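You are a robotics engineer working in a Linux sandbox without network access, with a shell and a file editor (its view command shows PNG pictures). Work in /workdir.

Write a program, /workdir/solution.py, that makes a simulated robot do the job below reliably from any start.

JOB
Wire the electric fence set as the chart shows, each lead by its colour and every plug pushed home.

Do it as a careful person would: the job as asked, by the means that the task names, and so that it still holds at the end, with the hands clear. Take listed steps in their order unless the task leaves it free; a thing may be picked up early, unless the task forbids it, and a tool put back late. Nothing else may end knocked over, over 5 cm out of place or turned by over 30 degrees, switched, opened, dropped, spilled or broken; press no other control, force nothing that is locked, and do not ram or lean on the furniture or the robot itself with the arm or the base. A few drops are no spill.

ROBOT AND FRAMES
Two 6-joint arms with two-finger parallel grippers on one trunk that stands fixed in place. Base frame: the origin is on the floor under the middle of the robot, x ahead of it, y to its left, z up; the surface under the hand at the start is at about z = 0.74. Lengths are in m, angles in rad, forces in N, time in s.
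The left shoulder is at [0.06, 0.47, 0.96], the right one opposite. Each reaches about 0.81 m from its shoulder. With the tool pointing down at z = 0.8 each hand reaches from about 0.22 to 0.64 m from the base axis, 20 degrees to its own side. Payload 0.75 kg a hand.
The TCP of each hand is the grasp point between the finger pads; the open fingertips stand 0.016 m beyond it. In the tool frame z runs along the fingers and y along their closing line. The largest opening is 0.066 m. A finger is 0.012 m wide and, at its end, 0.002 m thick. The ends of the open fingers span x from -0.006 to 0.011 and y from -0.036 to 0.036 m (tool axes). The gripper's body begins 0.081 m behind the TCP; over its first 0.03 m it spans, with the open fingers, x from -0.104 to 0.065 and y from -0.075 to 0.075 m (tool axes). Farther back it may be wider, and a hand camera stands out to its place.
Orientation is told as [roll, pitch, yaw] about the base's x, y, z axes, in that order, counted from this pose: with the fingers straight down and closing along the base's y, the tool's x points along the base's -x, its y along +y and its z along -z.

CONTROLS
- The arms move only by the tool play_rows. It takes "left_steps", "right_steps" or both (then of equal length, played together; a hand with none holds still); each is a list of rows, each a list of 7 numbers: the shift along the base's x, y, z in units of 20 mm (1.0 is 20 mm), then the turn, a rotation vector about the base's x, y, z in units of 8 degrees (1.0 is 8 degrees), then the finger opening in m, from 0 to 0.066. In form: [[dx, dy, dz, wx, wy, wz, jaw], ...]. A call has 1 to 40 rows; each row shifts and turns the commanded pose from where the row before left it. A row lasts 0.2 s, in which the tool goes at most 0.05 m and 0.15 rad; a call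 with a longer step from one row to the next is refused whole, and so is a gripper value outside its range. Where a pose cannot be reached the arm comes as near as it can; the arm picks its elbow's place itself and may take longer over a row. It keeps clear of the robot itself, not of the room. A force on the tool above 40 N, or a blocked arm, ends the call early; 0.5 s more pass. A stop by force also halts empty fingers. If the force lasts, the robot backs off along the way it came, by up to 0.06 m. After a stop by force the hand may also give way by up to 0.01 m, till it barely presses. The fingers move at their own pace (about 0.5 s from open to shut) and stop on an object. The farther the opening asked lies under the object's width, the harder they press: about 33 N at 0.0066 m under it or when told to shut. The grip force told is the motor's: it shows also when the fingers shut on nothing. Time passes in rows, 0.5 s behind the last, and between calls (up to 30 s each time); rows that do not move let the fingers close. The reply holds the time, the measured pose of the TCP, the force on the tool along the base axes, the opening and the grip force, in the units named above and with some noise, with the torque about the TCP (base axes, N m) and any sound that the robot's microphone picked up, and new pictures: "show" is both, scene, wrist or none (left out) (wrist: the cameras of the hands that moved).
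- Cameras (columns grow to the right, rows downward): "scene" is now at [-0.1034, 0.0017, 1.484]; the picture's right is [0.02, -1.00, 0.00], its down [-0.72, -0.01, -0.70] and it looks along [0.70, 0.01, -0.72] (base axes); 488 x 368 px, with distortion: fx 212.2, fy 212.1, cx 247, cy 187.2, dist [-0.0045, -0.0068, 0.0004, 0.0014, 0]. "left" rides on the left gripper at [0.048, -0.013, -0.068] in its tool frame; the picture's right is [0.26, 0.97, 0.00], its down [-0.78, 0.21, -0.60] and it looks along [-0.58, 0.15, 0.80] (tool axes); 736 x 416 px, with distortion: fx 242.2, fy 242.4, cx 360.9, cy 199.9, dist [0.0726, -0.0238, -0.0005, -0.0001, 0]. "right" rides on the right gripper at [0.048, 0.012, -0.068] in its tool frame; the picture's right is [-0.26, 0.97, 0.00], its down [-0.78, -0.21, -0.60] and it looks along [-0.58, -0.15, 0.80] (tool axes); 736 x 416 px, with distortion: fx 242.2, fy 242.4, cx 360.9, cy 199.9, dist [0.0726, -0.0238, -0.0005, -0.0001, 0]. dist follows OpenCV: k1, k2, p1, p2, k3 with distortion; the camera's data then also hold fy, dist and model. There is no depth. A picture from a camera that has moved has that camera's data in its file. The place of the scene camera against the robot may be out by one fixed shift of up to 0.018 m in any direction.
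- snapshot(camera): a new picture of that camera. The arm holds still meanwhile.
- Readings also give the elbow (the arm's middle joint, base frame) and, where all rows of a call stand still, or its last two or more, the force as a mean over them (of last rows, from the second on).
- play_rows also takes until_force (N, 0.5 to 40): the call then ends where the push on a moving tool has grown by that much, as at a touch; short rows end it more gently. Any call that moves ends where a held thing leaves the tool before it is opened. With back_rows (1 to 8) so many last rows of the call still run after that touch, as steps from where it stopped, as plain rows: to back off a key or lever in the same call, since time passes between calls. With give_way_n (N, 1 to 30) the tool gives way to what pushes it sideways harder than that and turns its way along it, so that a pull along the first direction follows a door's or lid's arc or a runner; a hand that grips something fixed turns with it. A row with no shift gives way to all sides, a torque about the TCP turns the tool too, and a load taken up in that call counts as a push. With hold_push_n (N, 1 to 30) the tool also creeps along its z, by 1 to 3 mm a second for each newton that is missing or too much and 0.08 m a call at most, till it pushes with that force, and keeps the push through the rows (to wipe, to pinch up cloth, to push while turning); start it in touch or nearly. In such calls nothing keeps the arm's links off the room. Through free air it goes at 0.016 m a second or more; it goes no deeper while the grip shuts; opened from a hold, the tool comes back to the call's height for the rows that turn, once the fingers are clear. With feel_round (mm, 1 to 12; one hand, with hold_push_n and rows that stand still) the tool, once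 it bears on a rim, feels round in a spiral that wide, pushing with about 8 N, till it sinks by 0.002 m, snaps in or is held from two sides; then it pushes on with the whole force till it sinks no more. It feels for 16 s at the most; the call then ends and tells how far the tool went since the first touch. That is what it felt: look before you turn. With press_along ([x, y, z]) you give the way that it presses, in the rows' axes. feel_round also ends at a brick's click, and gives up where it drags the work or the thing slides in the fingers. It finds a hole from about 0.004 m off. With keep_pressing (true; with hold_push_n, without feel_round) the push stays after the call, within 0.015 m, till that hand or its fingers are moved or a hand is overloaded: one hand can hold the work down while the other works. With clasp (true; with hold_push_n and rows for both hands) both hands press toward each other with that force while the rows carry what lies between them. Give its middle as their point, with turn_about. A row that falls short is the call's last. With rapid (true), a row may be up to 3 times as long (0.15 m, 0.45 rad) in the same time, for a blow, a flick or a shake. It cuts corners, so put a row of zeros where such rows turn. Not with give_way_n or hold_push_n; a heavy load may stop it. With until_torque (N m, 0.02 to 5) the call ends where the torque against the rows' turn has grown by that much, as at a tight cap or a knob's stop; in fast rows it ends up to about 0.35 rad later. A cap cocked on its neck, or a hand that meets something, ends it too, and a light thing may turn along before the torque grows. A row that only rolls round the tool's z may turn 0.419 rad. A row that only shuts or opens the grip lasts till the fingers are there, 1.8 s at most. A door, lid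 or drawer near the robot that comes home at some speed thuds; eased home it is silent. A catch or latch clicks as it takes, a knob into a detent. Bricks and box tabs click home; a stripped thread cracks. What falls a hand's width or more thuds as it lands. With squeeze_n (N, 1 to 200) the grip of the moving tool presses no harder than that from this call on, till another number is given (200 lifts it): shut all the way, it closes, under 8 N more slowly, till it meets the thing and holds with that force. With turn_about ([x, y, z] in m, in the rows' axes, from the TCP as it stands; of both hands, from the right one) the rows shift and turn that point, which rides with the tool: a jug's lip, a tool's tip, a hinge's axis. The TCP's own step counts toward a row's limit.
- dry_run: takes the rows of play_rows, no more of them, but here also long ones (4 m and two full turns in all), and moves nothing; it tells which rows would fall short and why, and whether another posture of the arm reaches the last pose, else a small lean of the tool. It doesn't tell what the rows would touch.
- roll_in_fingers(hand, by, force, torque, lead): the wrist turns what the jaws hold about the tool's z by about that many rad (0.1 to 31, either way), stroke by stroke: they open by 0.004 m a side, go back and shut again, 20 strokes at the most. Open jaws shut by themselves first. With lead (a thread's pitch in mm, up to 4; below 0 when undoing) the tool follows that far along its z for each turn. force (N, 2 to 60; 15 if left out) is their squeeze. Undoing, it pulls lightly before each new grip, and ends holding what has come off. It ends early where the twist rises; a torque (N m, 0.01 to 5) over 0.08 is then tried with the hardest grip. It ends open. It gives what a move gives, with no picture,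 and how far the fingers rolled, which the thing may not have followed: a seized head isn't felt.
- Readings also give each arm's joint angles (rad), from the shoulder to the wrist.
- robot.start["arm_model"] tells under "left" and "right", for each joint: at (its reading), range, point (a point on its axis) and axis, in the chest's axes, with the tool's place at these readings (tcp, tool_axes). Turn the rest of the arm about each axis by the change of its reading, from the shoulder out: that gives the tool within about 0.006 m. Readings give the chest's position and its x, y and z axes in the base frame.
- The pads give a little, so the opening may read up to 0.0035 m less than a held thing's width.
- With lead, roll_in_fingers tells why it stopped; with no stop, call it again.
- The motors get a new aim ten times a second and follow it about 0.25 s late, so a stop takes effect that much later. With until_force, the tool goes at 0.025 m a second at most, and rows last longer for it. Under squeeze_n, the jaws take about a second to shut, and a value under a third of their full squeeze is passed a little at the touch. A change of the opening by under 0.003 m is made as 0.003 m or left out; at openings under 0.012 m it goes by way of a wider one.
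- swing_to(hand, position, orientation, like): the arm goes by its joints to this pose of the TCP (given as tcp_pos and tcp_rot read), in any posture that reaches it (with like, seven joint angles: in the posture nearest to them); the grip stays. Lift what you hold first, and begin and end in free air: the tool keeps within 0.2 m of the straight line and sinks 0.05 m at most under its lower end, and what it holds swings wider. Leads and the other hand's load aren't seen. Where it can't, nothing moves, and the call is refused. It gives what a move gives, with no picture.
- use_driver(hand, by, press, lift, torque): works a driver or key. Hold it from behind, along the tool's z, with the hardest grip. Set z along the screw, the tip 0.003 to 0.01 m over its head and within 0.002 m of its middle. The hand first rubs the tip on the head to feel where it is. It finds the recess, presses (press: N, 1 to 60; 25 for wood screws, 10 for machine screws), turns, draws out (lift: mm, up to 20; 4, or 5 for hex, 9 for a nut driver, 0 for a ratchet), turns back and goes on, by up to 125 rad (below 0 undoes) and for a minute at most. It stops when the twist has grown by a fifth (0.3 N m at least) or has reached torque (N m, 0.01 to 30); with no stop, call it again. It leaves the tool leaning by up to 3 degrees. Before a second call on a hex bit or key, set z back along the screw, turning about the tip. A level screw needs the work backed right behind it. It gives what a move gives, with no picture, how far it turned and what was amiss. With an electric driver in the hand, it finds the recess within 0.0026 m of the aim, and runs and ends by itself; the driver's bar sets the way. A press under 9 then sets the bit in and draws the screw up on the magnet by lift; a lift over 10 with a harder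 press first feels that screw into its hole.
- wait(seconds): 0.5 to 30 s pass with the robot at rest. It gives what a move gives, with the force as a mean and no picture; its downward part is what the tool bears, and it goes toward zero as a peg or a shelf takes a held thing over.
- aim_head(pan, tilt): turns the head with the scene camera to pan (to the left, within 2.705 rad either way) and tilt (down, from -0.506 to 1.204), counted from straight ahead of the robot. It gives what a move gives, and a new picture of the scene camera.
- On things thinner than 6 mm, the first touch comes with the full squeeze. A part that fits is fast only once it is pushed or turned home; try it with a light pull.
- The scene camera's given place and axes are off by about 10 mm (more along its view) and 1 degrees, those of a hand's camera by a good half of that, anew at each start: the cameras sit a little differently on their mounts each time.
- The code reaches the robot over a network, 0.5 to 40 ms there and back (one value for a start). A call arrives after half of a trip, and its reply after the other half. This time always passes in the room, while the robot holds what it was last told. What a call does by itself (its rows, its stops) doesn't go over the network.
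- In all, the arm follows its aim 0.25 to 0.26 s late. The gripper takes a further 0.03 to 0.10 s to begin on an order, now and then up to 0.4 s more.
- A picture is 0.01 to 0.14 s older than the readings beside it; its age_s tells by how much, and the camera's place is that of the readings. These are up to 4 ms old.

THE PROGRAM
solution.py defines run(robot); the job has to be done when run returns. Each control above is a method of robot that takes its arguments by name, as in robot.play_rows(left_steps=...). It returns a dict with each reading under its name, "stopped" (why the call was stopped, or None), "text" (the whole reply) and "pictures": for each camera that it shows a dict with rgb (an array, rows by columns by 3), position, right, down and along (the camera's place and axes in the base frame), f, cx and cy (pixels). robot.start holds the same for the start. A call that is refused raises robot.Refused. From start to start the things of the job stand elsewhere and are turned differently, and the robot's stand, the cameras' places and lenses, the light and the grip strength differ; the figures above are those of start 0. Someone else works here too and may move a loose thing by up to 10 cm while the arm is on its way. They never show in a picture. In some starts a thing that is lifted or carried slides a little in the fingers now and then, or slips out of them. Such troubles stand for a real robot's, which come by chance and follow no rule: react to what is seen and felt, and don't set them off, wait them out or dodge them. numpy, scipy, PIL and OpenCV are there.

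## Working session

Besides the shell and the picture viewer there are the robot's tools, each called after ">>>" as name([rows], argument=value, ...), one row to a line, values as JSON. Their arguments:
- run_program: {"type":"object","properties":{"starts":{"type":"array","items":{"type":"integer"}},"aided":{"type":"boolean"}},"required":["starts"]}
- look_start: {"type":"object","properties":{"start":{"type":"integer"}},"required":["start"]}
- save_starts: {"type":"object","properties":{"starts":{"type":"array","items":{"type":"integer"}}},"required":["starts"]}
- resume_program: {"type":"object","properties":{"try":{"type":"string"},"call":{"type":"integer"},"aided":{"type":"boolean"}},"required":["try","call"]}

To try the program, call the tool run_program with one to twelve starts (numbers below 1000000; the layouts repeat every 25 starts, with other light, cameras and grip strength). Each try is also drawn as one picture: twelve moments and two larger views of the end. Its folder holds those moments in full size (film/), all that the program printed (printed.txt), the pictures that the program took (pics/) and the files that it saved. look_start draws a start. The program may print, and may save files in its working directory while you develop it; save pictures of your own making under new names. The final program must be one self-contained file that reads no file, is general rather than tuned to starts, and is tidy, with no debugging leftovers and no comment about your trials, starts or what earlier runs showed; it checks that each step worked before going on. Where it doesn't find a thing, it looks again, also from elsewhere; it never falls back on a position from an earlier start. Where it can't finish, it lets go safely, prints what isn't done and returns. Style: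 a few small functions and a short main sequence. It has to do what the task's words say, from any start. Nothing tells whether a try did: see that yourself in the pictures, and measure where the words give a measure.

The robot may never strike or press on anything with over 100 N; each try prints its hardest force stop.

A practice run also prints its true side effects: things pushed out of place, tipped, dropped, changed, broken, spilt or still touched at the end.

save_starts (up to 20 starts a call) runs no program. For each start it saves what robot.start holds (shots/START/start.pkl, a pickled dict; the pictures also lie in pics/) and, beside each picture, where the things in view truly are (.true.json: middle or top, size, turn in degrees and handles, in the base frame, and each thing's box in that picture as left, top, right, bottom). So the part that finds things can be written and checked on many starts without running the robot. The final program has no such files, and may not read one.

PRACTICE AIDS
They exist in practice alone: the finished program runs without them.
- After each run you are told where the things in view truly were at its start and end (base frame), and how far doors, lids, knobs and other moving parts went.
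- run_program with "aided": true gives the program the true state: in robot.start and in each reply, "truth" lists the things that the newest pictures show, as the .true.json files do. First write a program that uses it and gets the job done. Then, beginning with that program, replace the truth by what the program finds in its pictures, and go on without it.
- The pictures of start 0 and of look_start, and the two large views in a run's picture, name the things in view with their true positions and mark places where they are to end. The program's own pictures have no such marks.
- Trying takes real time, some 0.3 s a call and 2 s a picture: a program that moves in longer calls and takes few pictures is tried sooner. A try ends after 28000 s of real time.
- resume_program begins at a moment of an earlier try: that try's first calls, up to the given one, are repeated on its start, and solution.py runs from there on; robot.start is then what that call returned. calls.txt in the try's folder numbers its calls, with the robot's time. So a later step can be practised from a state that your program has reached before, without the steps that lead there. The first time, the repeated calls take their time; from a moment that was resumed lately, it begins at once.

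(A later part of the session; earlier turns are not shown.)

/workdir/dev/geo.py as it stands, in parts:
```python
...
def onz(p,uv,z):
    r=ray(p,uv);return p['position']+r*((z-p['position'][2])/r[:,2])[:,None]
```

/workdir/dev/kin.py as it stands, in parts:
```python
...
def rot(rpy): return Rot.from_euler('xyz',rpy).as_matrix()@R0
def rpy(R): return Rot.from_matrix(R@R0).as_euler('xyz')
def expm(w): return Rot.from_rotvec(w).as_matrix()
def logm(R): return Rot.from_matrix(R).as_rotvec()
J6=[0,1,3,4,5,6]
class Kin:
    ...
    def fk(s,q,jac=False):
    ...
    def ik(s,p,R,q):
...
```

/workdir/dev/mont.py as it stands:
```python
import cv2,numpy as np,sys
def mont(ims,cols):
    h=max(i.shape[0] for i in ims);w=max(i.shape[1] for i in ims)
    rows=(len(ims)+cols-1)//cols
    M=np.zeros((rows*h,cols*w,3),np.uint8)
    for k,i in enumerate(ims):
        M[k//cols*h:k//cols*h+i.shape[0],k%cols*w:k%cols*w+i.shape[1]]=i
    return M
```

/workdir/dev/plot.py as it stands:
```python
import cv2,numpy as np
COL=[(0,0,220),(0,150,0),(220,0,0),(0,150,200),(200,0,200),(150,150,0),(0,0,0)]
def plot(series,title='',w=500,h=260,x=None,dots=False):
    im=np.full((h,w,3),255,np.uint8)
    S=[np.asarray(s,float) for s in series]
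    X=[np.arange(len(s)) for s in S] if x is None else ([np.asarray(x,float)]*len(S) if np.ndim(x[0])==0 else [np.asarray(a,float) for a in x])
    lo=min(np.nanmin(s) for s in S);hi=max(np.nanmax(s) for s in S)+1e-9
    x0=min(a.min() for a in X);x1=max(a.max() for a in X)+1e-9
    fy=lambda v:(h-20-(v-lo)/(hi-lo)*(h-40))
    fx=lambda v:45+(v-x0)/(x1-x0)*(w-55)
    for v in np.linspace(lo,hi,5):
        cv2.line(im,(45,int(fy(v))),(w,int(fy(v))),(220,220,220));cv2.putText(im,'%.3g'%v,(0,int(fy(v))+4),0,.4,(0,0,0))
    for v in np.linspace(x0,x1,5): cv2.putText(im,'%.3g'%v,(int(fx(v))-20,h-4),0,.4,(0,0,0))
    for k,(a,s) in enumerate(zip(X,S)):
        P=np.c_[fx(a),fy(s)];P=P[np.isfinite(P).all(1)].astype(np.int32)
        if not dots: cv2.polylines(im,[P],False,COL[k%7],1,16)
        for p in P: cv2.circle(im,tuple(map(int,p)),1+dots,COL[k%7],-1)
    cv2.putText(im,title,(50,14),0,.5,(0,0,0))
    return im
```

```bash
cd /workdir; python3 - <<'E'
import sys;sys.path.insert(0,'dev')
from kin import *;from mont import *
import pickle
L=pickle.load(open('runs/005_start0/log.pkl','rb'))
for i,e in enumerate(L[1:],1):
    r=e['r'];h='left' if 'left_steps' in e['kw'] else 'right'
    if r['stopped'] or 14<i<21:print(i,h,e['cmd'][h][0].round(3),r[h+'_tcp_pos'],r[h+'_wrist_force'],r['stopped'])
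    if r['stopped']:print(r['text'][:300]);k=i
h='left'
cv2.imwrite('view/a.png',mont([L[i]['r']['pictures'][h]['rgb'][::-1,::-1,::-1] for i in (15,16)],2))
E
```

```text
15 left [ 0.44 -0.1   0.8 ] [0.4404, -0.071, 0.8136] [-17.2, 33.5, 9.1] None
16 left [ 0.44 -0.14  0.8 ] [0.4407, -0.0727, 0.8154] [6.0, -12.6, -1.1] stopped in row 1 (left hand): the force on the tool passed its limit at 40 N (the readings are from after the stop); the commanded pose is now the measured one
time: 25.8
left_tcp_pos: [0.4407, -0.0727, 0.8154]
left_tcp_rot: [-0.033, -0.621, 0.012]
left_wrist_force: [6.0, -12.6, -1.1]
left_wrist_torque: [0.2, 0.19, 0.17]
left_width: 0.066
left_gripper_force: 0.2
left_joint angles: [1.114, 1.201, 0.0, 0.487, -0.581, 1.189, 1.264]
left_elbow: [0.193, 0.2, 1.
17 left [ 0.38 -0.1   0.86] [0.3805, -0.035, 0.8685] [8.0, -19.3, -1.6] None
18 left [ 0.38 -0.1   0.86] [0.3805, -0.0348, 0.8687] [8.5, -17.2, -2.5] None
19 left [ 0.38 -0.03  0.86] [0.38, 0.0362, 0.8738] [8.1, -13.3, -1.8] None
20 left [0.38 0.04 0.86] [0.3805, 0.1055, 0.8773] [6.8, -10.5, -1.7] None
```

View /workdir/view/a.png

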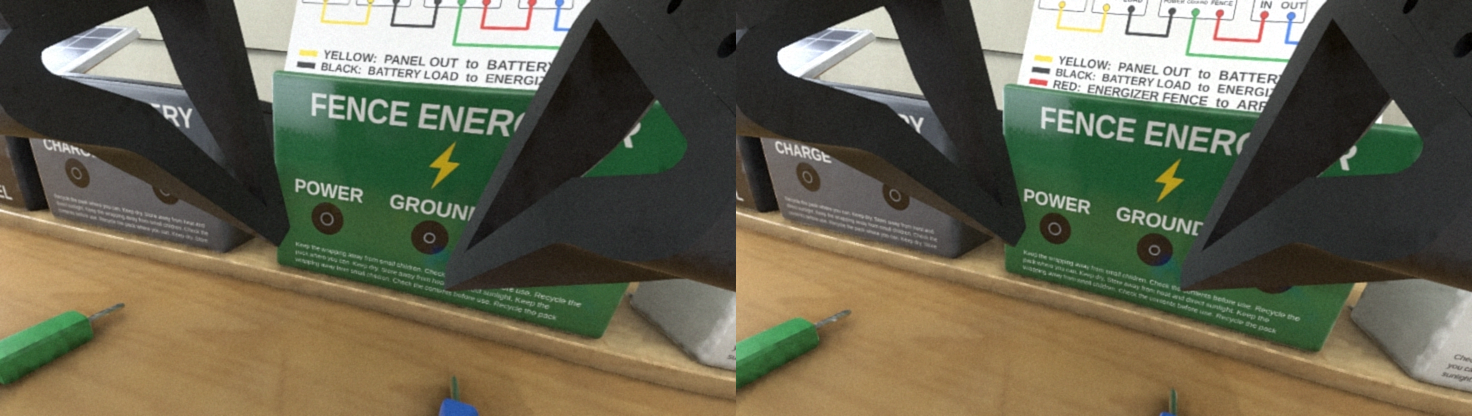

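```bash
cd /workdir; cat > dev/sfm.py <<'E'
import sys;sys.path.insert(0,'dev')
from kin import *
import pickle,cv2
from scipy.optimize import least_squares
from scipy.sparse import lil_matrix
L=pickle.load(open('runs/005_start0/log.pkl','rb'))
P=[]
for e in L:
    if e['tag'] in('near','far'):
        h='left' if 'left_steps' in e['kw'] else 'right'
        p=e['r']['pictures'][h];p['hand']=h;p['tag']=e['tag'];p['q']=e['r'][h+'_joint angles'];P.append(p)
mask={}
for h in('left','right'):
    A=np.array([p['rgb'].max(2) for p in P if p['hand']==h])
    m=(np.percentile(A,85,axis=0)<115).astype(np.uint8)
    m=cv2.dilate(cv2.morphologyEx(m,cv2.MORPH_OPEN,np.ones((5,5))),np.ones((11,11)))
    mask[h]=1-m
K=np.array([[242.2,0,360.9],[0,242.4,199.9],[0,0,1]]);D=P[0]['dist']
sift=cv2.SIFT_create(contrastThreshold=0.02,enable_precise_upscale=True)
for p in P:
    kp,de=sift.detectAndCompute(cv2.cvtColor(p['rgb'],cv2.COLOR_RGB2GRAY),mask[p['hand']])
    p['uv']=np.array([k.pt for k in kp]);p['de']=de
    p['n']=cv2.undistortPoints(p['uv'].reshape(-1,1,2),K,D).reshape(-1,2)
    p['R']=Rot.from_matrix(np.array([p['right'],p['down'],p['along']]).T).as_matrix()
par={}
def find(a):
    while par.setdefault(a,a)!=a: a=par[a]
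    return a
bf=cv2.BFMatcher()
for i,a in enumerate(P):
    for j,b in enumerate(P[:i]):
        if abs(a['position'][1]-b['position'][1])>0.16: continue
        m=[x for x,y in bf.knnMatch(a['de'],b['de'],k=2) if x.distance<0.7*y.distance]
        if len(m)<15: continue
        A=a['n'][[x.queryIdx for x in m]];B=b['n'][[x.trainIdx for x in m]]
        E,inl=cv2.findEssentialMat(A,B,np.eye(3),cv2.RANSAC,0.999,0.7/242)
        if inl is None or inl.sum()<12: continue
        for x,k in zip(m,inl.ravel()):
            if k: par[find((i,x.queryIdx))]=find((j,x.trainIdx))
T={}
for k in list(par): T.setdefault(find(k),[]).append(k)
T=[t for t in T.values() if len(t)>=3 and len({a for a,_ in t})==len(t)]
X=[];obs=[]
for t in T:
    A=np.zeros((3,3));b=np.zeros(3)
    for i,k in t:
        d=P[i]['R']@np.r_[P[i]['n'][k],1];d/=np.linalg.norm(d);M=np.eye(3)-np.outer(d,d);A+=M;b+=M@P[i]['position']
    x=np.linalg.solve(A+1e-9*np.eye(3),b)
    if not(0.3<x[0]<1.0 and 0.6<x[2]<1.2):continue
    if any((P[i]['R'].T@(x-P[i]['position']))[2]<0.03 for i,k in t):continue
    for i,k in t: obs.append((i,len(X),*P[i]['n'][k]))
    X.append(x)
X=np.array(X);obs=np.array(obs);ci=obs[:,0].astype(int);pi=obs[:,1].astype(int)
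print(len(P),len(X),len(obs))
n=len(P);C0=np.array([p['position'] for p in P]);RR=np.array([p['R'] for p in P])
def res(v):
    c=v[:6*n].reshape(n,6);x=v[6*n:].reshape(-1,3)
    R=expm(c[:,3:])@RR
    y=np.einsum('nji,nj->ni',R[ci],x[pi]-(C0+c[:,:3])[ci])
    return np.r_[((y[:,:2]/y[:,2:]-obs[:,2:])*242).ravel(),(c/[.02,.02,.02,.15,.15,.15]).ravel()]
S=lil_matrix((2*len(obs)+6*n,6*n+3*len(X)),dtype=int);r=np.arange(len(obs))
for a in range(2):
    for k in range(6):S[2*r+a,6*ci+k]=1
    for k in range(3):S[2*r+a,6*n+3*pi+k]=1
for k in range(6*n):S[2*len(obs)+k,k]=1
from scipy.optimize._numdiff import approx_derivative,group_columns
from scipy.sparse.linalg import spsolve
from scipy.sparse import diags
g=group_columns(S)
v=np.r_[np.zeros(6*n),X.ravel()]
for it in range(40):
    f=res(v);J=approx_derivative(res,v,method='2-point',sparsity=(S,g),abs_step=1e-7)
    e=np.hypot(f[0:2*len(obs):2],f[1:2*len(obs):2]);sc=max(0.5,20*0.8**it)
    w=np.r_[np.repeat(1/(1+(e/sc)**2),2),np.ones(6*n)]
    H=J.T@diags(w)@J
    v-=spsolve((H+diags(H.diagonal()*1e-6+1e-2)).tocsc(),J.T@(w*f))
print(np.median(e),(e<1).mean())
c=v[:6*n].reshape(n,6);X=v[6*n:].reshape(-1,3)
np.set_printoptions(precision=1,suppress=True,linewidth=200)
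for i,p in enumerate(P):
    p['Rt']=expm(c[i,3:])@RR[i];p['Ct']=C0[i]+c[i,:3]
    print(p['hand'],p['tag'],p['position'][1].round(2),(e[ci==i]<1).sum(),c[i,:3]*1e3,np.degrees(c[i,3:]))
good=np.array([e[pi==k].max()<1.2 for k in range(len(X))])
pickle.dump((P,X[good],mask),open('dev/sfm.pkl','wb'))
from plot import *;from mont import *
G=X[good];G=G[(G[:,0]<0.62)&(G[:,0]>0.48)]
cv2.imwrite('view/a.png',mont([plot([G[:,0]],x=G[:,1],dots=True,w=1400,h=350),plot([G[:,0]],x=G[:,2],dots=True,w=1400,h=350)],1))
E
time python3 dev/sfm.py
```

```text
41 1477 8918
0.1455078893816023 0.924086117963669
left near 0.33 30 [ -2.3 -20.7  -2.7] [ 5.8 -1.8  6.4]
left near 0.29 69 [ 2.5  0.9 -4.9] [ 1.7 -1.7 -0.5]
left near 0.25 89 [ 1.9  0.9 -4. ] [ 1.7 -1.3 -0.4]
left near 0.21 80 [ 1.5  0.6 -2.1] [ 1.7 -0.9 -0.3]
left near 0.17 123 [ 1.8  0.1 -1.1] [ 1.8 -0.4 -0.2]
left near 0.13 176 [ 1.3 -0.6  0.2] [ 1.8 -0.3 -0.1]
left near 0.09 245 [ 1.2 -0.7  1.1] [ 1.8 -0.2 -0.1]
left near 0.05 229 [ 0.8 -0.8  2. ] [ 1.8 -0.1  0. ]
left near 0.01 222 [ 0.1 -1.3  3.1] [ 1.8 -0.   0.2]
left near -0.03 149 [ 0.2 -1.6  3.7] [1.7 0.1 0.4]
left near -0.07 110 [-0.7 -1.9  4.6] [1.6 0.3 0.7]
left near -0.08 198 [-1.6  1.3  0.3] [2.3 0.7 0.8]
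left near -0.08 218 [-1.2 -0.5  5.8] [1.5 0.4 0.8]
left far -0.05 164 [0.4 0.9 4.8] [1.8 0.5 0.1]
left far 0.02 161 [0.8 1.8 3.2] [ 1.9  0.7 -0.3]
left far 0.09 146 [0.6 2.7 1.7] [ 1.9  0.8 -0.5]
left far 0.16 47 [-0.4  2.7 -0. ] [ 2.   1.1 -0.6]
left far 0.23 34 [-1.7  3.4 -2.5] [ 2.   1.3 -0.7]
left far 0.3 16 [-3.2  5.  -5.4] [ 1.6  1.6 -1.2]
left far 0.37 13 [-2.   7.8 -7.7] [ 0.9  2.1 -2.3]
right near -0.49 176 [-5.1  4.7 -1.7] [-0.7  0.4 -0.5]
right near -0.45 251 [-2.5  3.2 -0.4] [0.2 0.1 0.1]
right near -0.45 254 [-2.5  2.7 -0.4] [0.1 0.1 0.3]
right near -0.44 246 [-2.5  2.7 -0.1] [0.1 0.1 0.3]
right near -0.44 219 [-2.1  2.6 -0.2] [0.1 0.1 0.2]
right near -0.44 247 [-1.8  2.3  0.2] [0.1 0.1 0.4]
right near -0.44 227 [-1.5  2.4  0.3] [ 0.1 -0.1  0.3]
right near -0.44 237 [-1.4  1.6  0.6] [0.  0.  0.4]
right near -0.43 247 [-1.3  1.8  0.6] [0.  0.  0.3]
right near -0.43 255 [-1.   1.8  0.8] [ 0.  -0.   0.3]
right near -0.43 274 [-0.8  1.5  0.7] [-0.  -0.1  0.3]
right near -0.43 271 [-0.6  1.4  1.1] [-0.  -0.1  0.2]
right near -0.43 247 [-0.5  1.2  1.1] [-0.  -0.1  0.3]
right far -0.43 323 [ 3.5 -3.3  0.1] [ 0.2 -0.1 -0.2]
right far -0.43 329 [ 3.  -3.5 -0.1] [-0.  -0.2 -0.4]
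right far -0.43 323 [ 3.1 -3.6 -0.3] [-0.2 -0.2 -0.4]
right far -0.43 331 [ 3.  -3.5 -0.2] [-0.3 -0.2 -0.4]
right far -0.44 314 [ 2.6 -4.3 -0. ] [-0.3 -0.1 -0.4]
right far -0.44 336 [ 2.7 -4.3 -0.3] [-0.4 -0.2 -0.5]
right far -0.44 319 [ 2.5 -4.1 -0.7] [-0.4 -0.2 -0.5]
right far -0.44 296 [ 2.1 -3.6 -0.7] [-0.3 -0.1 -0.5]
real	0m19.573s
user	0m20.954s
sys	0m0.980s
```

View /workdir/view/a.png

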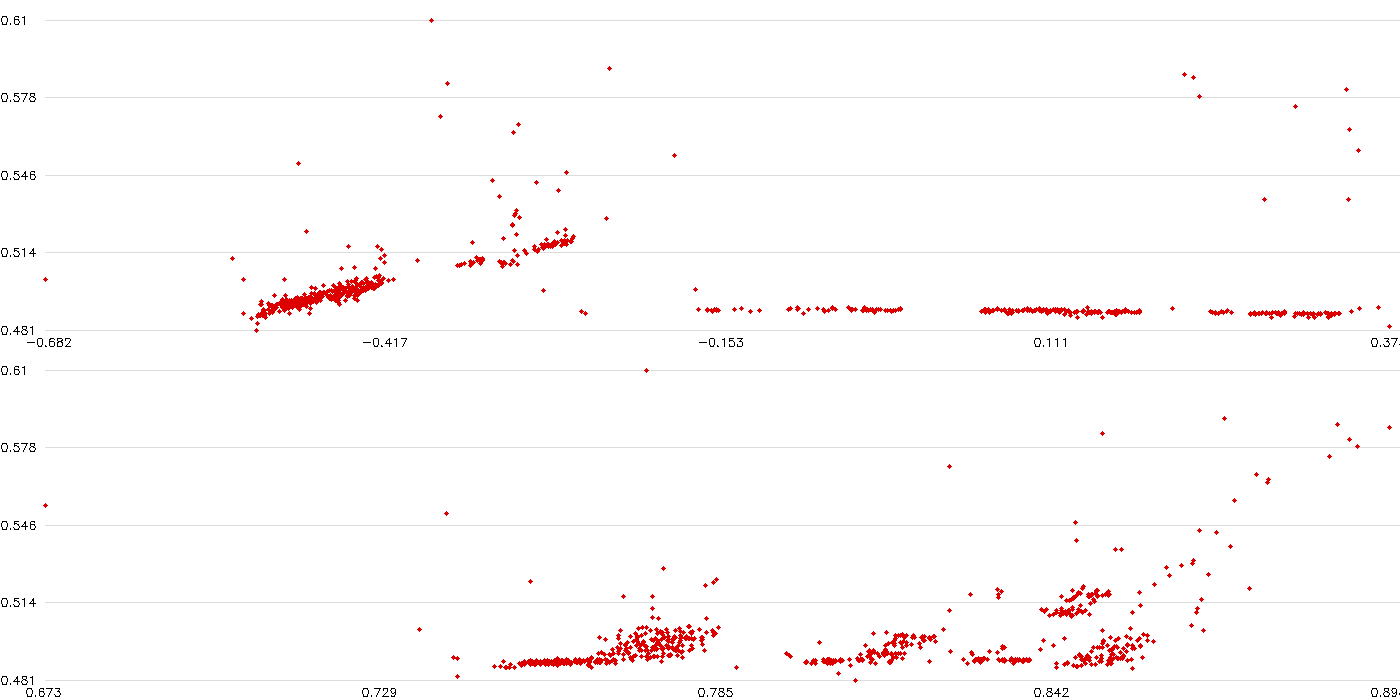

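```bash
cd /workdir; python3 - <<'E'
import sys;sys.path.insert(0,'dev')
from kin import *
import pickle
L=pickle.load(open('runs/005_start0/log.pkl','rb'))
for i,e in enumerate(L[1:],1):
    r=e['r'];h='left' if 'left_steps' in e['kw'] else 'right'
    if h=='right' and i<33 or i in(40,41,42,48,49):print(i,h,e['cmd'][h][0].round(3),r[h+'_tcp_pos'],r[h+'_tcp_rot'],r[h+'_joint angles'],r['stopped'],r['text'].split('time:')[0][:300])
print(L[29]['r']['text'])
E
```

```text
1 right [ 0.35 -0.45  1.  ] [0.3495, -0.4496, 1.0004] [0.009, 0.007, 0.006] [0.065, -0.201, 0.0, 1.991, 0.01, 1.356, 0.056] None 
26 right [ 0.4  -0.5   0.86] [0.3975, -0.4962, 0.869] [0.01, -0.592, 0.012] [-0.129, -0.082, 0.0, 2.522, 0.646, 0.147, -0.759] None 
27 right [ 0.44 -0.5   0.8 ] [0.4304, -0.4978, 0.8056] [0.01, -0.578, 0.002] [-0.115, 0.225, 0.0, 2.438, 2.466, 0.119, -2.569] None 
28 right [ 0.44 -0.46  0.8 ] [0.4333, -0.4639, 0.807] [0.089, -0.579, -0.129] [0.009, 0.223, 0.0, 2.438, 3.023, 0.103, -2.908] None 
29 right [ 0.44 -0.42  0.8 ] [0.4332, -0.4625, 0.8069] [0.096, -0.576, -0.143] [0.014, 0.223, 0.0, 2.438, 3.042, 0.103, -2.911] None 
30 right [ 0.44 -0.38  0.8 ] [0.4341, -0.4606, 0.8074] [0.094, -0.581, -0.133] [0.019, 0.223, 0.0, 2.438, 3.044, 0.108, -2.918] None 
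31 right [ 0.44 -0.34  0.8 ] [0.4332, -0.4588, 0.8068] [0.093, -0.578, -0.126] [0.024, 0.223, 0.0, 2.438, 3.032, 0.105, -2.908] None 
32 right [ 0.44 -0.3   0.8 ] [0.434, -0.4558, 0.8071] [0.096, -0.581, -0.124] [0.033, 0.223, 0.0, 2.438, 3.047, 0.108, -2.918] None 
40 right [0.38 0.   0.86] [0.4152, -0.4372, 0.8135] [0.049, -0.499, -0.017] [0.094, 0.162, 0.0, 2.442, 3.023, -0.035, -2.925] None 
41 right [0.38 0.   0.86] [0.4156, -0.4372, 0.8138] [-0.002, -0.503, 0.089] [0.094, 0.162, 0.0, 2.442, 3.023, -0.037, -3.018] None 
42 right [ 0.38 -0.07  0.86] [0.4161, -0.4375, 0.8147] [-0.002, -0.504, 0.089] [0.093, 0.161, 0.0, 2.44, 3.044, -0.037, -3.042] None 
48 right [ 0.38 -0.49  0.86] [0.4182, -0.4485, 0.8161] [-0.005, -0.51, 0.067] [0.063, 0.157, 0.0, 2.438, 3.032, -0.037, -3.035] None 
49 right [ 0.35 -0.45  1.  ] [0.4129, -0.4486, 0.8247] [-0.012, -0.475, 0.068] [0.066, 0.117, 0.0, 2.429, 3.053, -0.12, -3.056] None 
time: 45.8
left_tcp_pos: [0.3499, 0.5125, 1.0276]
left_tcp_rot: [-0.047, -0.014, 0.021]
left_wrist_force: [-4.7, -1.4, -1.7]
left_wrist_torque: [-0.07, -0.14, 0.0]
left_width: 0.066
left_gripper_force: 0.0
left_joint angles: [-0.178, -0.213, 0.0, 1.915, 0.049, 1.436, -0.166]
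left_elbow: [0.0551, 0.469, 1.2661]
right_tcp_pos: [0.4332, -0.4625, 0.8069]
right_tcp_rot: [0.096, -0.576, -0.143]
right_wrist_force: [-3.9, -5.0, 3.9]
right_wrist_torque: [0.31, -0.15, -0.41]
right_width: 0.066
right_gripper_force: 0.0
right_joint angles: [0.014, 0.223, 0.0, 2.438, 3.042, 0.103, -2.911]
right_elbow: [0.1839, -0.4681, 1.239]
right hand out of reach, approached as far as the arm can: row 1 (row 1: joint 4, 6 at its end (1 is at the shoulder); short by 0.018 m and 0.0 rad)
right joints allow a turn about the tool's z of: [6.109, 0.0]
chest position: [0.0001, -0.0001, 0.9602]
chest axes: [[1.0, 0.0, 0.0], [0.0, 1.0, 0.0], [0.0, 0.0, 1.0]]
head pan, tilt: [0.016, 0.801]
stops so far: 1, the hardest at 40 N
```

```bash
cd /workdir
cat > dev/ortho.py <<'E'
import sys;sys.path.insert(0,'dev')
from kin import *
import pickle,cv2
P,X,mask=pickle.load(open('dev/sfm.pkl','rb'))
G=X[(abs(X[:,0]-0.488)<0.004)&(X[:,1]>-0.2)]
for _ in range(4):
    A=np.c_[np.ones(len(G)),G[:,1:]];c=np.linalg.lstsq(A,G[:,0],rcond=None)[0];r=A@c-G[:,0];G=G[abs(r)<2.5*r.std()]
print(c,r.std(),len(G))
K=np.array([[242.2,0,360.9],[0,242.4,199.9],[0,0,1]]);D=P[0]['dist']
ys=np.arange(0.37,-0.25,-0.0004);zs=np.arange(0.88,0.73,-0.0004)
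Y,Z=np.meshgrid(ys,zs);W=np.stack([c[0]+c[1]*Y+c[2]*Z,Y,Z],-1)
acc=np.zeros(Y.shape+(3,));ws=np.zeros(Y.shape)
for p in P[1:17]:
    y=(W-p['Ct'])@p['Rt'];z=np.maximum(y[...,2],1e-3);n=y[...,:2]/z[...,None];r2=(n**2).sum(-1)
    d=1+D[0]*r2+D[1]*r2**2
    u=(242.2*n[...,0]*d+360.9).astype('f4');v=(242.4*n[...,1]*d+199.9).astype('f4')
    w=cv2.remap(cv2.blur(mask['left'].astype('f4'),(5,5)),u,v,1)*(r2<2.5)*(y[...,2]>0.02)/np.linalg.norm(y,axis=-1)**8
    acc+=w[...,None]*cv2.remap(p['rgb'],u,v,cv2.INTER_CUBIC);ws+=w
im=(acc/np.maximum(ws,1e-9)[...,None]).astype(np.uint8)[...,::-1].copy()
for y in np.arange(0.36,-0.25,-0.02): x=int((0.37-y)/0.0004);cv2.line(im,(x,0),(x,8),(0,0,255));cv2.putText(im,'%d'%round(y*100),(x-10,22),0,.4,(0,0,255))
for z in np.arange(0.74,0.88,0.02): x=int((0.88-z)/0.0004);cv2.line(im,(0,x),(8,x),(0,0,255));cv2.putText(im,'%d'%round(z*100),(10,x+4),0,.4,(0,0,255))
cv2.imwrite('view/a.png',im)
E
python3 dev/ortho.py
```

```text
[ 0.48336885 -0.00343163  0.00779837] 0.00030382592592708975 263
```

View /workdir/view/a.png

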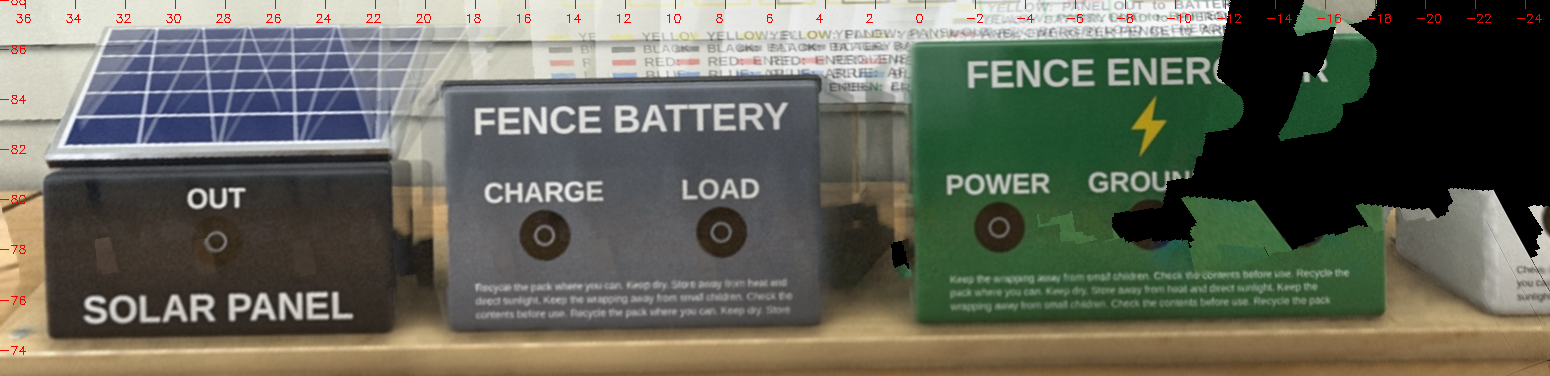

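```bash
cd /workdir; cat > dev/arm.py <<'E'
import numpy as np,pickle
from kin import *
BAND=np.array([3,13,9,3,5,4])*1e-3
class Log:
    def __init__(s,robot):
        s.r=robot;s.last=robot.start;s.log=[dict(name='start',kw={},r=robot.start,tag='start')];s.tag=''
    def call(s,name,**kw):
        r=getattr(s.r,name)(**kw)
        s.log.append(dict(name=name,kw=kw,r=r,tag=s.tag))
        if 'left_tcp_pos' in r: s.last=r
        return r
    def save(s): pickle.dump(s.log,open('log.pkl','wb'))
class Arm:
    def __init__(s,io,h):
        s.io=io;s.h=h;s.K=Kin(io.r.start,h);s.jaw=0.066;s.aim=s.q;s.up=BAND.copy();s.down=-BAND
    @property
    def q(s): return np.array(s.io.last[s.h+'_joint angles'])[J6]
    @property
    def pose(s): return np.array(s.io.last[s.h+'_tcp_pos']),rot(s.io.last[s.h+'_tcp_rot'])
    def swing(s,p,R,like=None):
        q=s.K.ik(np.array(p),R,s.q if like is None else like)
        r=s.io.call('swing_to',hand=s.h,position=list(map(float,p)),orientation=list(map(float,rpy(R))),like=list(map(float,np.insert(q,2,0))))
        s.aim=q;s.io.log[-1]['aim']=q
        return r
    def play(s,aims,rest=0,show='none',**kw):
        rows=[];p,R=s.K.fk(s.aim)
        for a in aims:
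            p2,R2=s.K.fk(a);rows.append([*((p2-p)/0.02),*(np.degrees(logm(R2@R.T))/8),s.jaw]);p,R=p2,R2
        rows+=[[0,0,0,0,0,0,s.jaw]]*rest
        r=s.io.call('play_rows',**{s.h+'_steps':[[float(x) for x in w] for w in rows]},show=show,**kw)
        if len(aims):s.aim=aims[-1]
        if r['stopped'] or 'out of reach' in r['text']:
            print('  !',r['stopped'],[l for l in r['text'].split('\n') if 'reach' in l]);s.aim=s.q
        s.io.log[-1]['aim']=s.aim
        return r
    def line(s,p,R=None,step=0.02,learn=True,**kw):
        p=np.array(p,float);q=q0=s.q;p0,R0_=s.K.fk(q)
        R=R0_ if R is None else (rot(np.radians(R)) if np.ndim(R)==1 else R)
        w=logm(R@R0_.T);n=int(max(1,np.ceil(np.linalg.norm(p-p0)/step),np.ceil(np.linalg.norm(w)/0.08)))
        aims=[];lag=s.aim-q;ref=q.copy();sg=np.zeros(6)
        for t in np.arange(1,n+1)/n:
            q=s.K.ik(p0+t*(p-p0),expm(t*w)@R0_,q)
            d=q-ref;mv=abs(d)>0.001
            sg=np.where(mv,np.sign(d),sg);ref=np.where(mv,q,ref)
            aims.append(q+np.where(sg>0,s.up,np.where(sg<0,s.down,(s.up+s.down)/2)))
        r=s.play(aims,**kw)
        if learn and not r['stopped']:
            d=s.q-q0;lag=s.aim-s.q
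            s.up=np.where((sg>0)&(d>0.003),0.3*s.up+0.7*lag,s.up);s.down=np.where((sg<0)&(d<-0.003),0.3*s.down+0.7*lag,s.down)
        s.io.log[-1]['goal']=(p,R)
        print(s.io.tag,s.h[0],p.round(4),'err',((s.pose[0]-p)*1e3).round(1),np.degrees(logm(s.pose[1]@R.T)).round(1),'lag',((s.aim-s.q)*1e3).round().astype(int),'F',r[s.h+'_wrist_force'],r[s.h+'_width'])
        return r
    def grip(s,w,n=3,**kw):
        s.jaw=w;return s.play([],rest=n,**kw)
E
cat > solution.py <<'E'
import sys;sys.path.insert(0,'/workdir/dev')
from arm import *
def run(robot):
    io=Log(robot);l=Arm(io,'left');r=Arm(io,'right')
    r.swing([0.38,-0.40,1.0],rot([0,0,0]));print((r.aim-r.q)*1e3)
    l.swing([0.38,0.40,1.0],rot([0,0,0]));print((l.aim-l.q)*1e3)
    r.line([0.42,-0.50,0.86],[0,-15,0])
    io.tag='near'
    for y in np.arange(-0.5,-0.3,0.04): r.line([0.44,y,0.80],[0,-15,0],show='wrist')
    for y in np.arange(-0.3,0.03,0.04): r.line([0.44,y,0.80],[0,-35,0],show='wrist')
    io.tag='far'
    for y in np.arange(0.0,-0.5,-0.07): r.line([0.38,y,0.86],[0,-15,0],show='wrist')
    io.tag=''
    r.line([0.36,-0.15,0.86],[0,-15,0])
    l.line([0.332,0.2,0.9],[0,-30,3])
    l.jaw=0.04
    l.line([0.332,0.027,0.85],[0,-30,3],show='wrist')
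    r.line([0.33,-0.09,0.80],[0,-30,80],show='wrist')
    l.line([0.332,0.027,0.785],[0,-30,3],show='wrist')
    l.line([0.332,0.027,0.765],[0,-30,3],show='wrist',step=0.005)
    io.call('snapshot',camera='right')
    for z in(0.758,0.753,0.748,0.743):
        l.line([0.332,0.027,z],[0,-30,3],step=0.005,learn=False)
    io.call('snapshot',camera='right');io.call('snapshot',camera='left')
    io.save()
E
```

```text
(no output)
```

>>> run_program(starts=[0], aided=true)

```text
start 0: the program ran to its end; ended at 51 s after 38 calls; force stops 0; side effects: none; picture: runs/006_start0/film.png
truly, at the start (base frame, m): yellow lead middle [0.248, -0.026, 0.745]; yellow plug middle [0.332, 0.027, 0.746], turned -87.0 degrees; yellow plug middle [0.344, -0.064, 0.746], turned -85.0 degrees; black lead middle [0.233, 0.152, 0.743]; black plug middle [0.304, 0.226, 0.746], turned -71.0 degrees; black plug middle [0.334, 0.137, 0.746], turned -71.0 degrees; red lead middle [0.339, -0.25, 0.744]; red plug middle [0.37, -0.141, 0.747], turned -40.0 degrees; red plug middle [0.447, -0.241, 0.746], turned -57.0 degrees; blue lead middle [0.341, -0.155, 0.743]; blue plug middle [0.434, -0.108, 0.746], turned -90.0 degrees; blue plug middle [0.434, -0.202, 0.746], turned -90.0 degrees; green lead middle [0.253, -0.107, 0.742]; green plug middle [0.426, 0.057, 0.746], turned -97.0 degrees; green plug middle [0.375, -0.311, 0.746], turned -98.0 degrees
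truly, at the end (base frame, m): yellow lead middle [0.248, -0.026, 0.745]; yellow plug middle [0.332, 0.027, 0.746], turned -87.0 degrees; yellow plug middle [0.344, -0.064, 0.746], turned -85.0 degrees; black lead middle [0.233, 0.152, 0.743]; black plug middle [0.304, 0.226, 0.746], turned -71.0 degrees; black plug middle [0.334, 0.137, 0.746], turned -71.0 degrees; red lead middle [0.339, -0.25, 0.744]; red plug middle [0.37, -0.141, 0.747], turned -40.0 degrees; blue lead middle [0.341, -0.155, 0.743]; blue plug middle [0.434, -0.108, 0.746], turned -90.0 degrees; green lead middle [0.253, -0.107, 0.742]; green plug middle [0.426, 0.057, 0.746], turned -97.0 degrees; green plug middle [0.375, -0.311, 0.746], turned -98.0 degrees
 -4 -19  11   4 -12] F [-5.0, -8.3, 2.4] 0.066
near r [ 0.44 -0.06  0.8 ] err [ 0.3 -0.8 -1.1] [ 0.   0.2 -0.1] lag [  2  -7 -20   6   5 -11] F [-5.8, -9.5, 3.0] 0.066
near r [ 0.44 -0.02  0.8 ] err [-1.2  1.2 -0.5] [-0.2  0.2 -0. ] lag [ -1  -9 -13   2  -2  -6] F [-6.8, -10.4, 2.1] 0.066
near r [0.44 0.02 0.8 ] err [-0.7  0.3 -1.5] [-0.1  0.4  0.3] lag [  1  -9 -18  -4   3   0] F [-6.7, -13.2, 3.8] 0.066
far r [0.38 0.   0.86] err [ -1.   -3.1 -16.1] [-1.6  0.4 -0. ] lag [ -4 -39  -2   8   6  -7] F [8.3, 14.9, -3.5] 0.066
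far r [ 0.38 -0.07  0.86] err [ 1.9 -1.7 -2.2] [-0.5 -0.1 -0. ] lag [ -1 -38   4  -3  -9  -5] F [7.4, 11.2, -2.8] 0.066
far r [ 0.38 -0.14  0.86] err [0.9 0.  0.8] [ 0.2 -0.1 -0.1] lag [  1 -34   2  -5  -4  -4] F [7.4, 9.0, -2.6] 0.066
far r [ 0.38 -0.21  0.86] err [-1.1  1.9  1.8] [ 0.5 -0.2  0. ] lag [ -3 -29  -1   4  -1  -7] F [6.3, 7.6, -3.5] 0.066
far r [ 0.38 -0.28  0.86] err [0.7 1.4 1.7] [ 0.3 -0.1 -0.2] lag [ -2 -28   4   3  -5  -8] F [7.4, 5.1, -4.8] 0.066
far r [ 0.38 -0.35  0.86] err [0.2 0.1 1.1] [ 0.5 -0.3  0. ] lag [  4 -23  -2  -8   3   6] F [7.4, 4.1, -3.1] 0.066
far r [ 0.38 -0.42  0.86] err [-0.2  0.5  0.3] [-0.4 -0.2  0. ] lag [ -6 -23  -1  11   2 -16] F [8.1, 2.2, -1.6] 0.066
far r [ 0.38 -0.49  0.86] err [0.7 0.4 1.4] [ 0.  -0.3  0.1] lag [ -2  -6 -16   6   5  -7] F [-5.5, 1.0, -1.3] 0.066
 r [ 0.36 -0.15  0.86] err [1. 0. 2.] [ 0.1 -0.2  0.1] lag [  2  -4 -18  -4   4   8] F [-4.8, -7.3, 0.0] 0.066
 l [0.332 0.2   0.9  ] err [-2.5  2.1 -8.2] [ 0.6  1.2 -0.1] lag [  5  -1 -16 -17   3  16] F [-4.4, 5.4, 1.4] 0.066
 l [0.332 0.027 0.85 ] err [-3.5  3.1 -6.9] [ 0.7  0.6 -0.1] lag [  2  -3 -21  -3  10  -3] F [-3.5, 10.3, 0.7] 0.04
 r [ 0.33 -0.09  0.8 ] err [ 7.3 -0.9  4.3] [ 0.7  0.2 -1.8] lag [ 10  -1  -9   3   3 -28] F [-5.0, -6.5, 6.8] 0.066
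 l [0.332 0.027 0.785] err [-0.7  3.8 -4.1] [ 0.7 -0.   0.4] lag [-3 -7  1 -6 -3  1] F [0.2, -3.3, 2.5] 0.04
 l [0.332 0.027 0.765] err [ 0.  -1.3  0.4] [-0.1  0.1 -0. ] lag [  0  -7 -12 -13  -4   9] F [-5.3, 7.6, 4.3] 0.04
 l [0.332 0.027 0.758] err [-0.1  0.1 -1.2] [-0.1 -0.1  0.2] lag [ 0 -8  2 -7 -1  1] F [0.2, -1.9, 3.2] 0.04
 l [0.332 0.027 0.753] err [ 0.2 -1.1  2.2] [-0.1 -0.1  0. ] lag [  0  -4  -9 -13  -8   9] F [-6.2, 13.3, 7.1] 0.0394
 l [0.332 0.027 0.748] err [ 0.4 -1.8  6.9] [-0.3 -0.8  0.2] lag [ -4   5   3   1 -13  -5] F [-2.9, 3.0, 13.8] 0.0389
 l [0.332 0.027 0.743] err [ 0.7 -2.7 11.8] [-0.2 -0.7 -0.2] lag [ -7  16 -14   2 -18   3] F [-8.5, 11.9, 21.3] 0.0375
```

```bash
cd /workdir; cat > dev/show.py <<'E'
import sys;sys.path.insert(0,'/workdir/dev')
from mont import *
import pickle,glob
def load(run): return pickle.load(open(glob.glob('/workdir/runs/%03d_*/log.pkl'%run)[0],'rb'))
def pics(L): return [(i,c,p) for i,e in enumerate(L) for c,p in (e['r'].get('pictures') or {}).items()]
def img(p,c='left',lab=None,crop=None,z=1):
    im=p['rgb'][...,::-1]
    if c!='scene': im=im[::-1,::-1]
    if crop: im=im[crop[1]:crop[3],crop[0]:crop[2]]
    im=cv2.resize(np.ascontiguousarray(im),None,fx=z,fy=z,interpolation=cv2.INTER_CUBIC)
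    if lab is not None: cv2.putText(im,str(lab),(4,16),0,.55,(0,0,255),2)
    return im
E
python3 - <<'E'
import sys;sys.path.insert(0,'dev')
from show import *
L=load(6);P=pics(L)
cv2.imwrite('view/a.png',mont([img(p,c,(i,c)) for i,c,p in P[-7:] if i!=31],2))
E
head -12 runs/006_start0/printed.txt
```

```text
[ -0.54695059 -19.68054254  -0.19353017   0.15703568  -1.91716622
  -0.37773111]
[ -2.35946282 -21.69385456  -0.02325719  -1.8377368   -1.82820904
   1.70740926]
 r [ 0.42 -0.5   0.86] err [-5.4  0.7 -7.4] [0.2 1.4 0. ] lag [-2 -1  0  0 -6  0] F [2.1, 0.0, 3.4] 0.066
near r [ 0.44 -0.5   0.8 ] err [-1.7  0.9 -3.7] [-0.   0.6  0.2] lag [ 1 -6 -9 -1 -7  2] F [-6.3, 1.1, 2.6] 0.066
near r [ 0.44 -0.46  0.8 ] err [-2.4  0.5 -4.7] [ 0.   0.6 -0.1] lag [ -1 -23   1   1  -4  -5] F [7.3, 0.5, -4.6] 0.066
near r [ 0.44 -0.42  0.8 ] err [-3.6 -0.9 -2.2] [-0.3  0.6 -0.1] lag [ -1 -14 -16  10   2 -11] F [-4.1, -1.0, -1.9] 0.066
near r [ 0.44 -0.38  0.8 ] err [ 0.   0.  -0.2] [0.  0.3 0. ] lag [  0  -5 -12   2  -4  -3] F [-6.4, -2.6, 1.8] 0.066
near r [ 0.44 -0.34  0.8 ] err [0.2 0.7 0. ] [0.3 0.1 0.3] lag [  2  -5 -12  -9   0  10] F [-6.8, -3.6, 2.6] 0.066
near r [ 0.44 -0.3   0.8 ] err [ 0.2  0.6 -0.2] [ 0.6  0.2 -0.2] lag [  4  -4   3 -10   9   4] F [1.3, 0.0, 2.5] 0.066
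near r [ 0.44 -0.26  0.8 ] err [-0.4  0.9 -0.8] [0.1 0.1 0.4] lag [  5  -5 -15  10   8  -4] F [-5.3, -4.0, 3.0] 0.066
```

View /workdir/view/a.png

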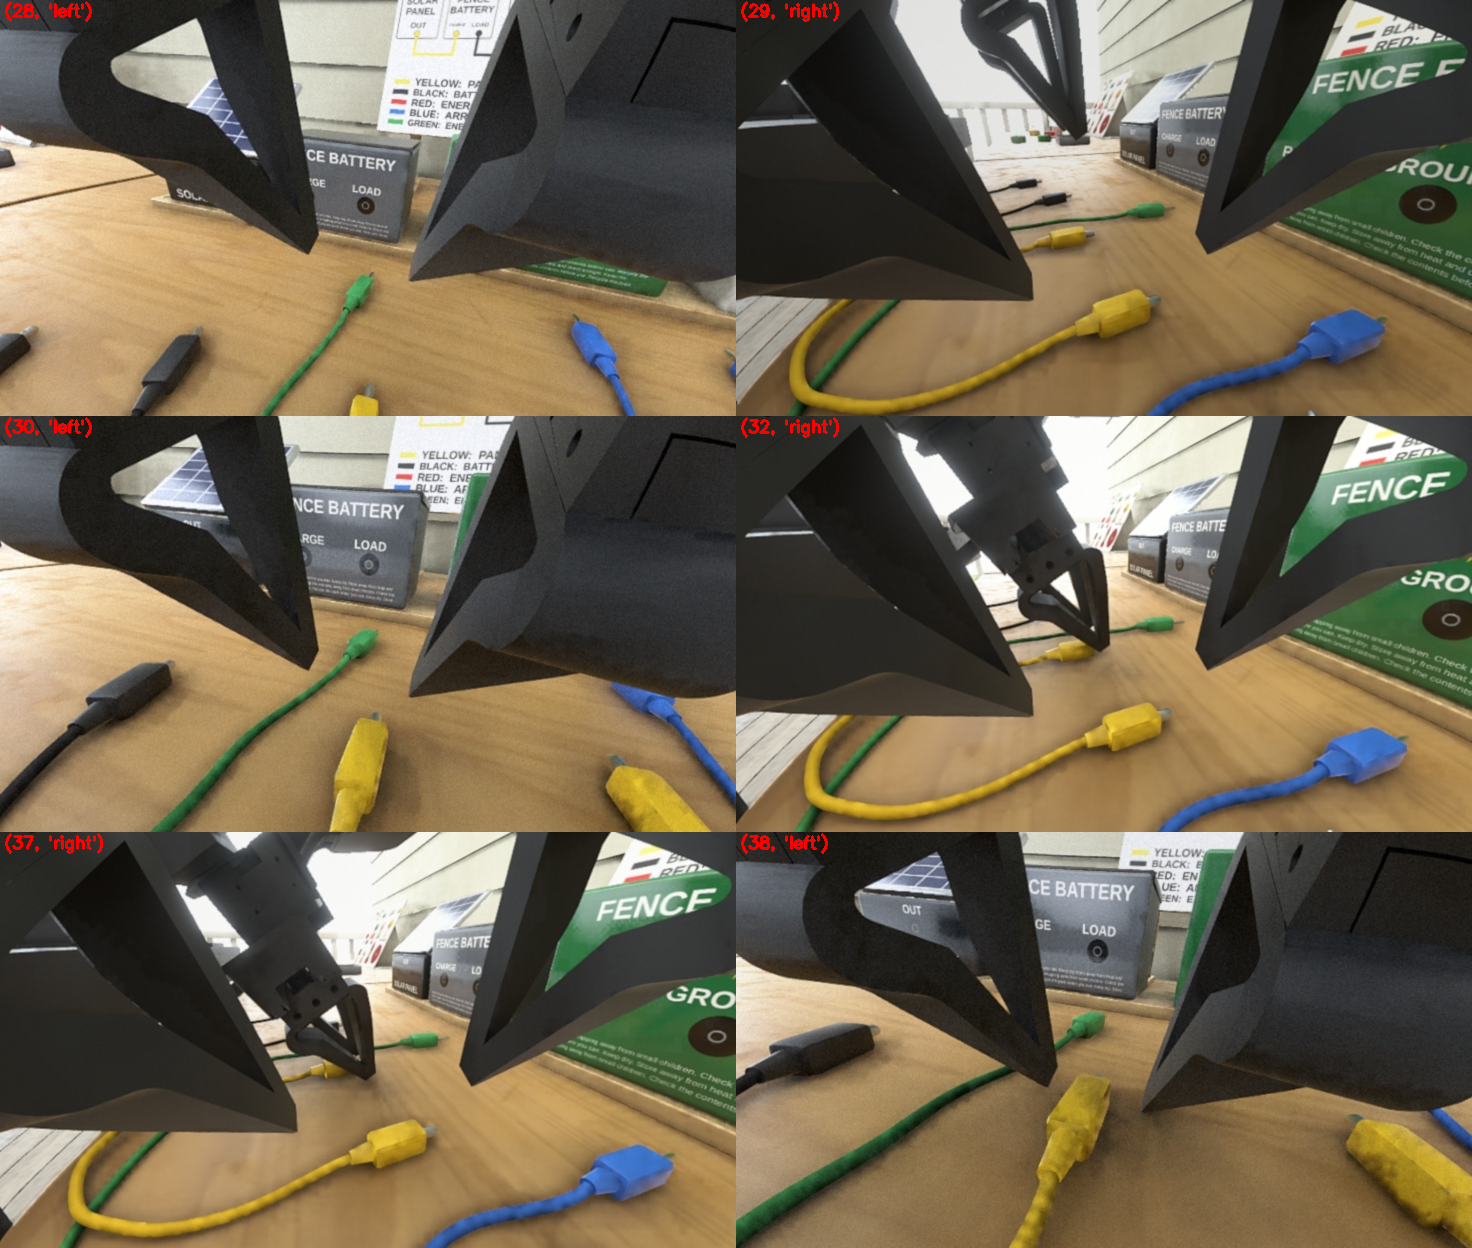

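```bash
cd /workdir; cat > solution.py <<'E'
import sys;sys.path.insert(0,'/workdir/dev')
from arm import *
def run(robot):
    io=Log(robot);l=Arm(io,'left');r=Arm(io,'right')
    for a in(l,r): a.up[1]-=0.02;a.down[1]-=0.02;a.up[2]-=0.006;a.down[2]-=0.006
    r.swing([0.36,-0.25,0.95],rot([0,-0.2,0]))
    l.swing([0.33,0.15,0.95],rot([0,-0.5,0]))
    l.jaw=0.03
    l.line([0.322,0.027,0.85],[0,-30,3])
    r.line([0.33,-0.09,0.85],[0,-30,80])
    r.line([0.33,-0.075,0.80],[0,-30,80])
    l.line([0.322,0.027,0.785],[0,-30,3])
    l.line([0.322,0.027,0.765],[0,-30,3],step=0.005)
    l.line([0.322,0.027,0.756],[0,-30,3],step=0.005,show='wrist')
    print(l.grip(0.0,show='wrist')['text'][:600])
    io.call('snapshot',camera='right')
    l.line([0.322,0.027,0.80],[0,-30,3],step=0.01,show='wrist')
    io.call('snapshot',camera='right')
    l.line([0.42,0.152,0.80],[0,-30,0],show='wrist')
    r.line([0.40,0.0,0.84],[0,-30,60])
    r.line([0.42,0.04,0.815],[0,-30,60],show='wrist')
    l.line([0.44,0.152,0.795],[0,-30,0],show='wrist')
    io.call('snapshot',camera='right')
    l.line([0.45,0.152,0.795],[0,-30,0],show='wrist')
    io.call('snapshot',camera='right')
    io.save()
E
```

```text
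(no output)
```

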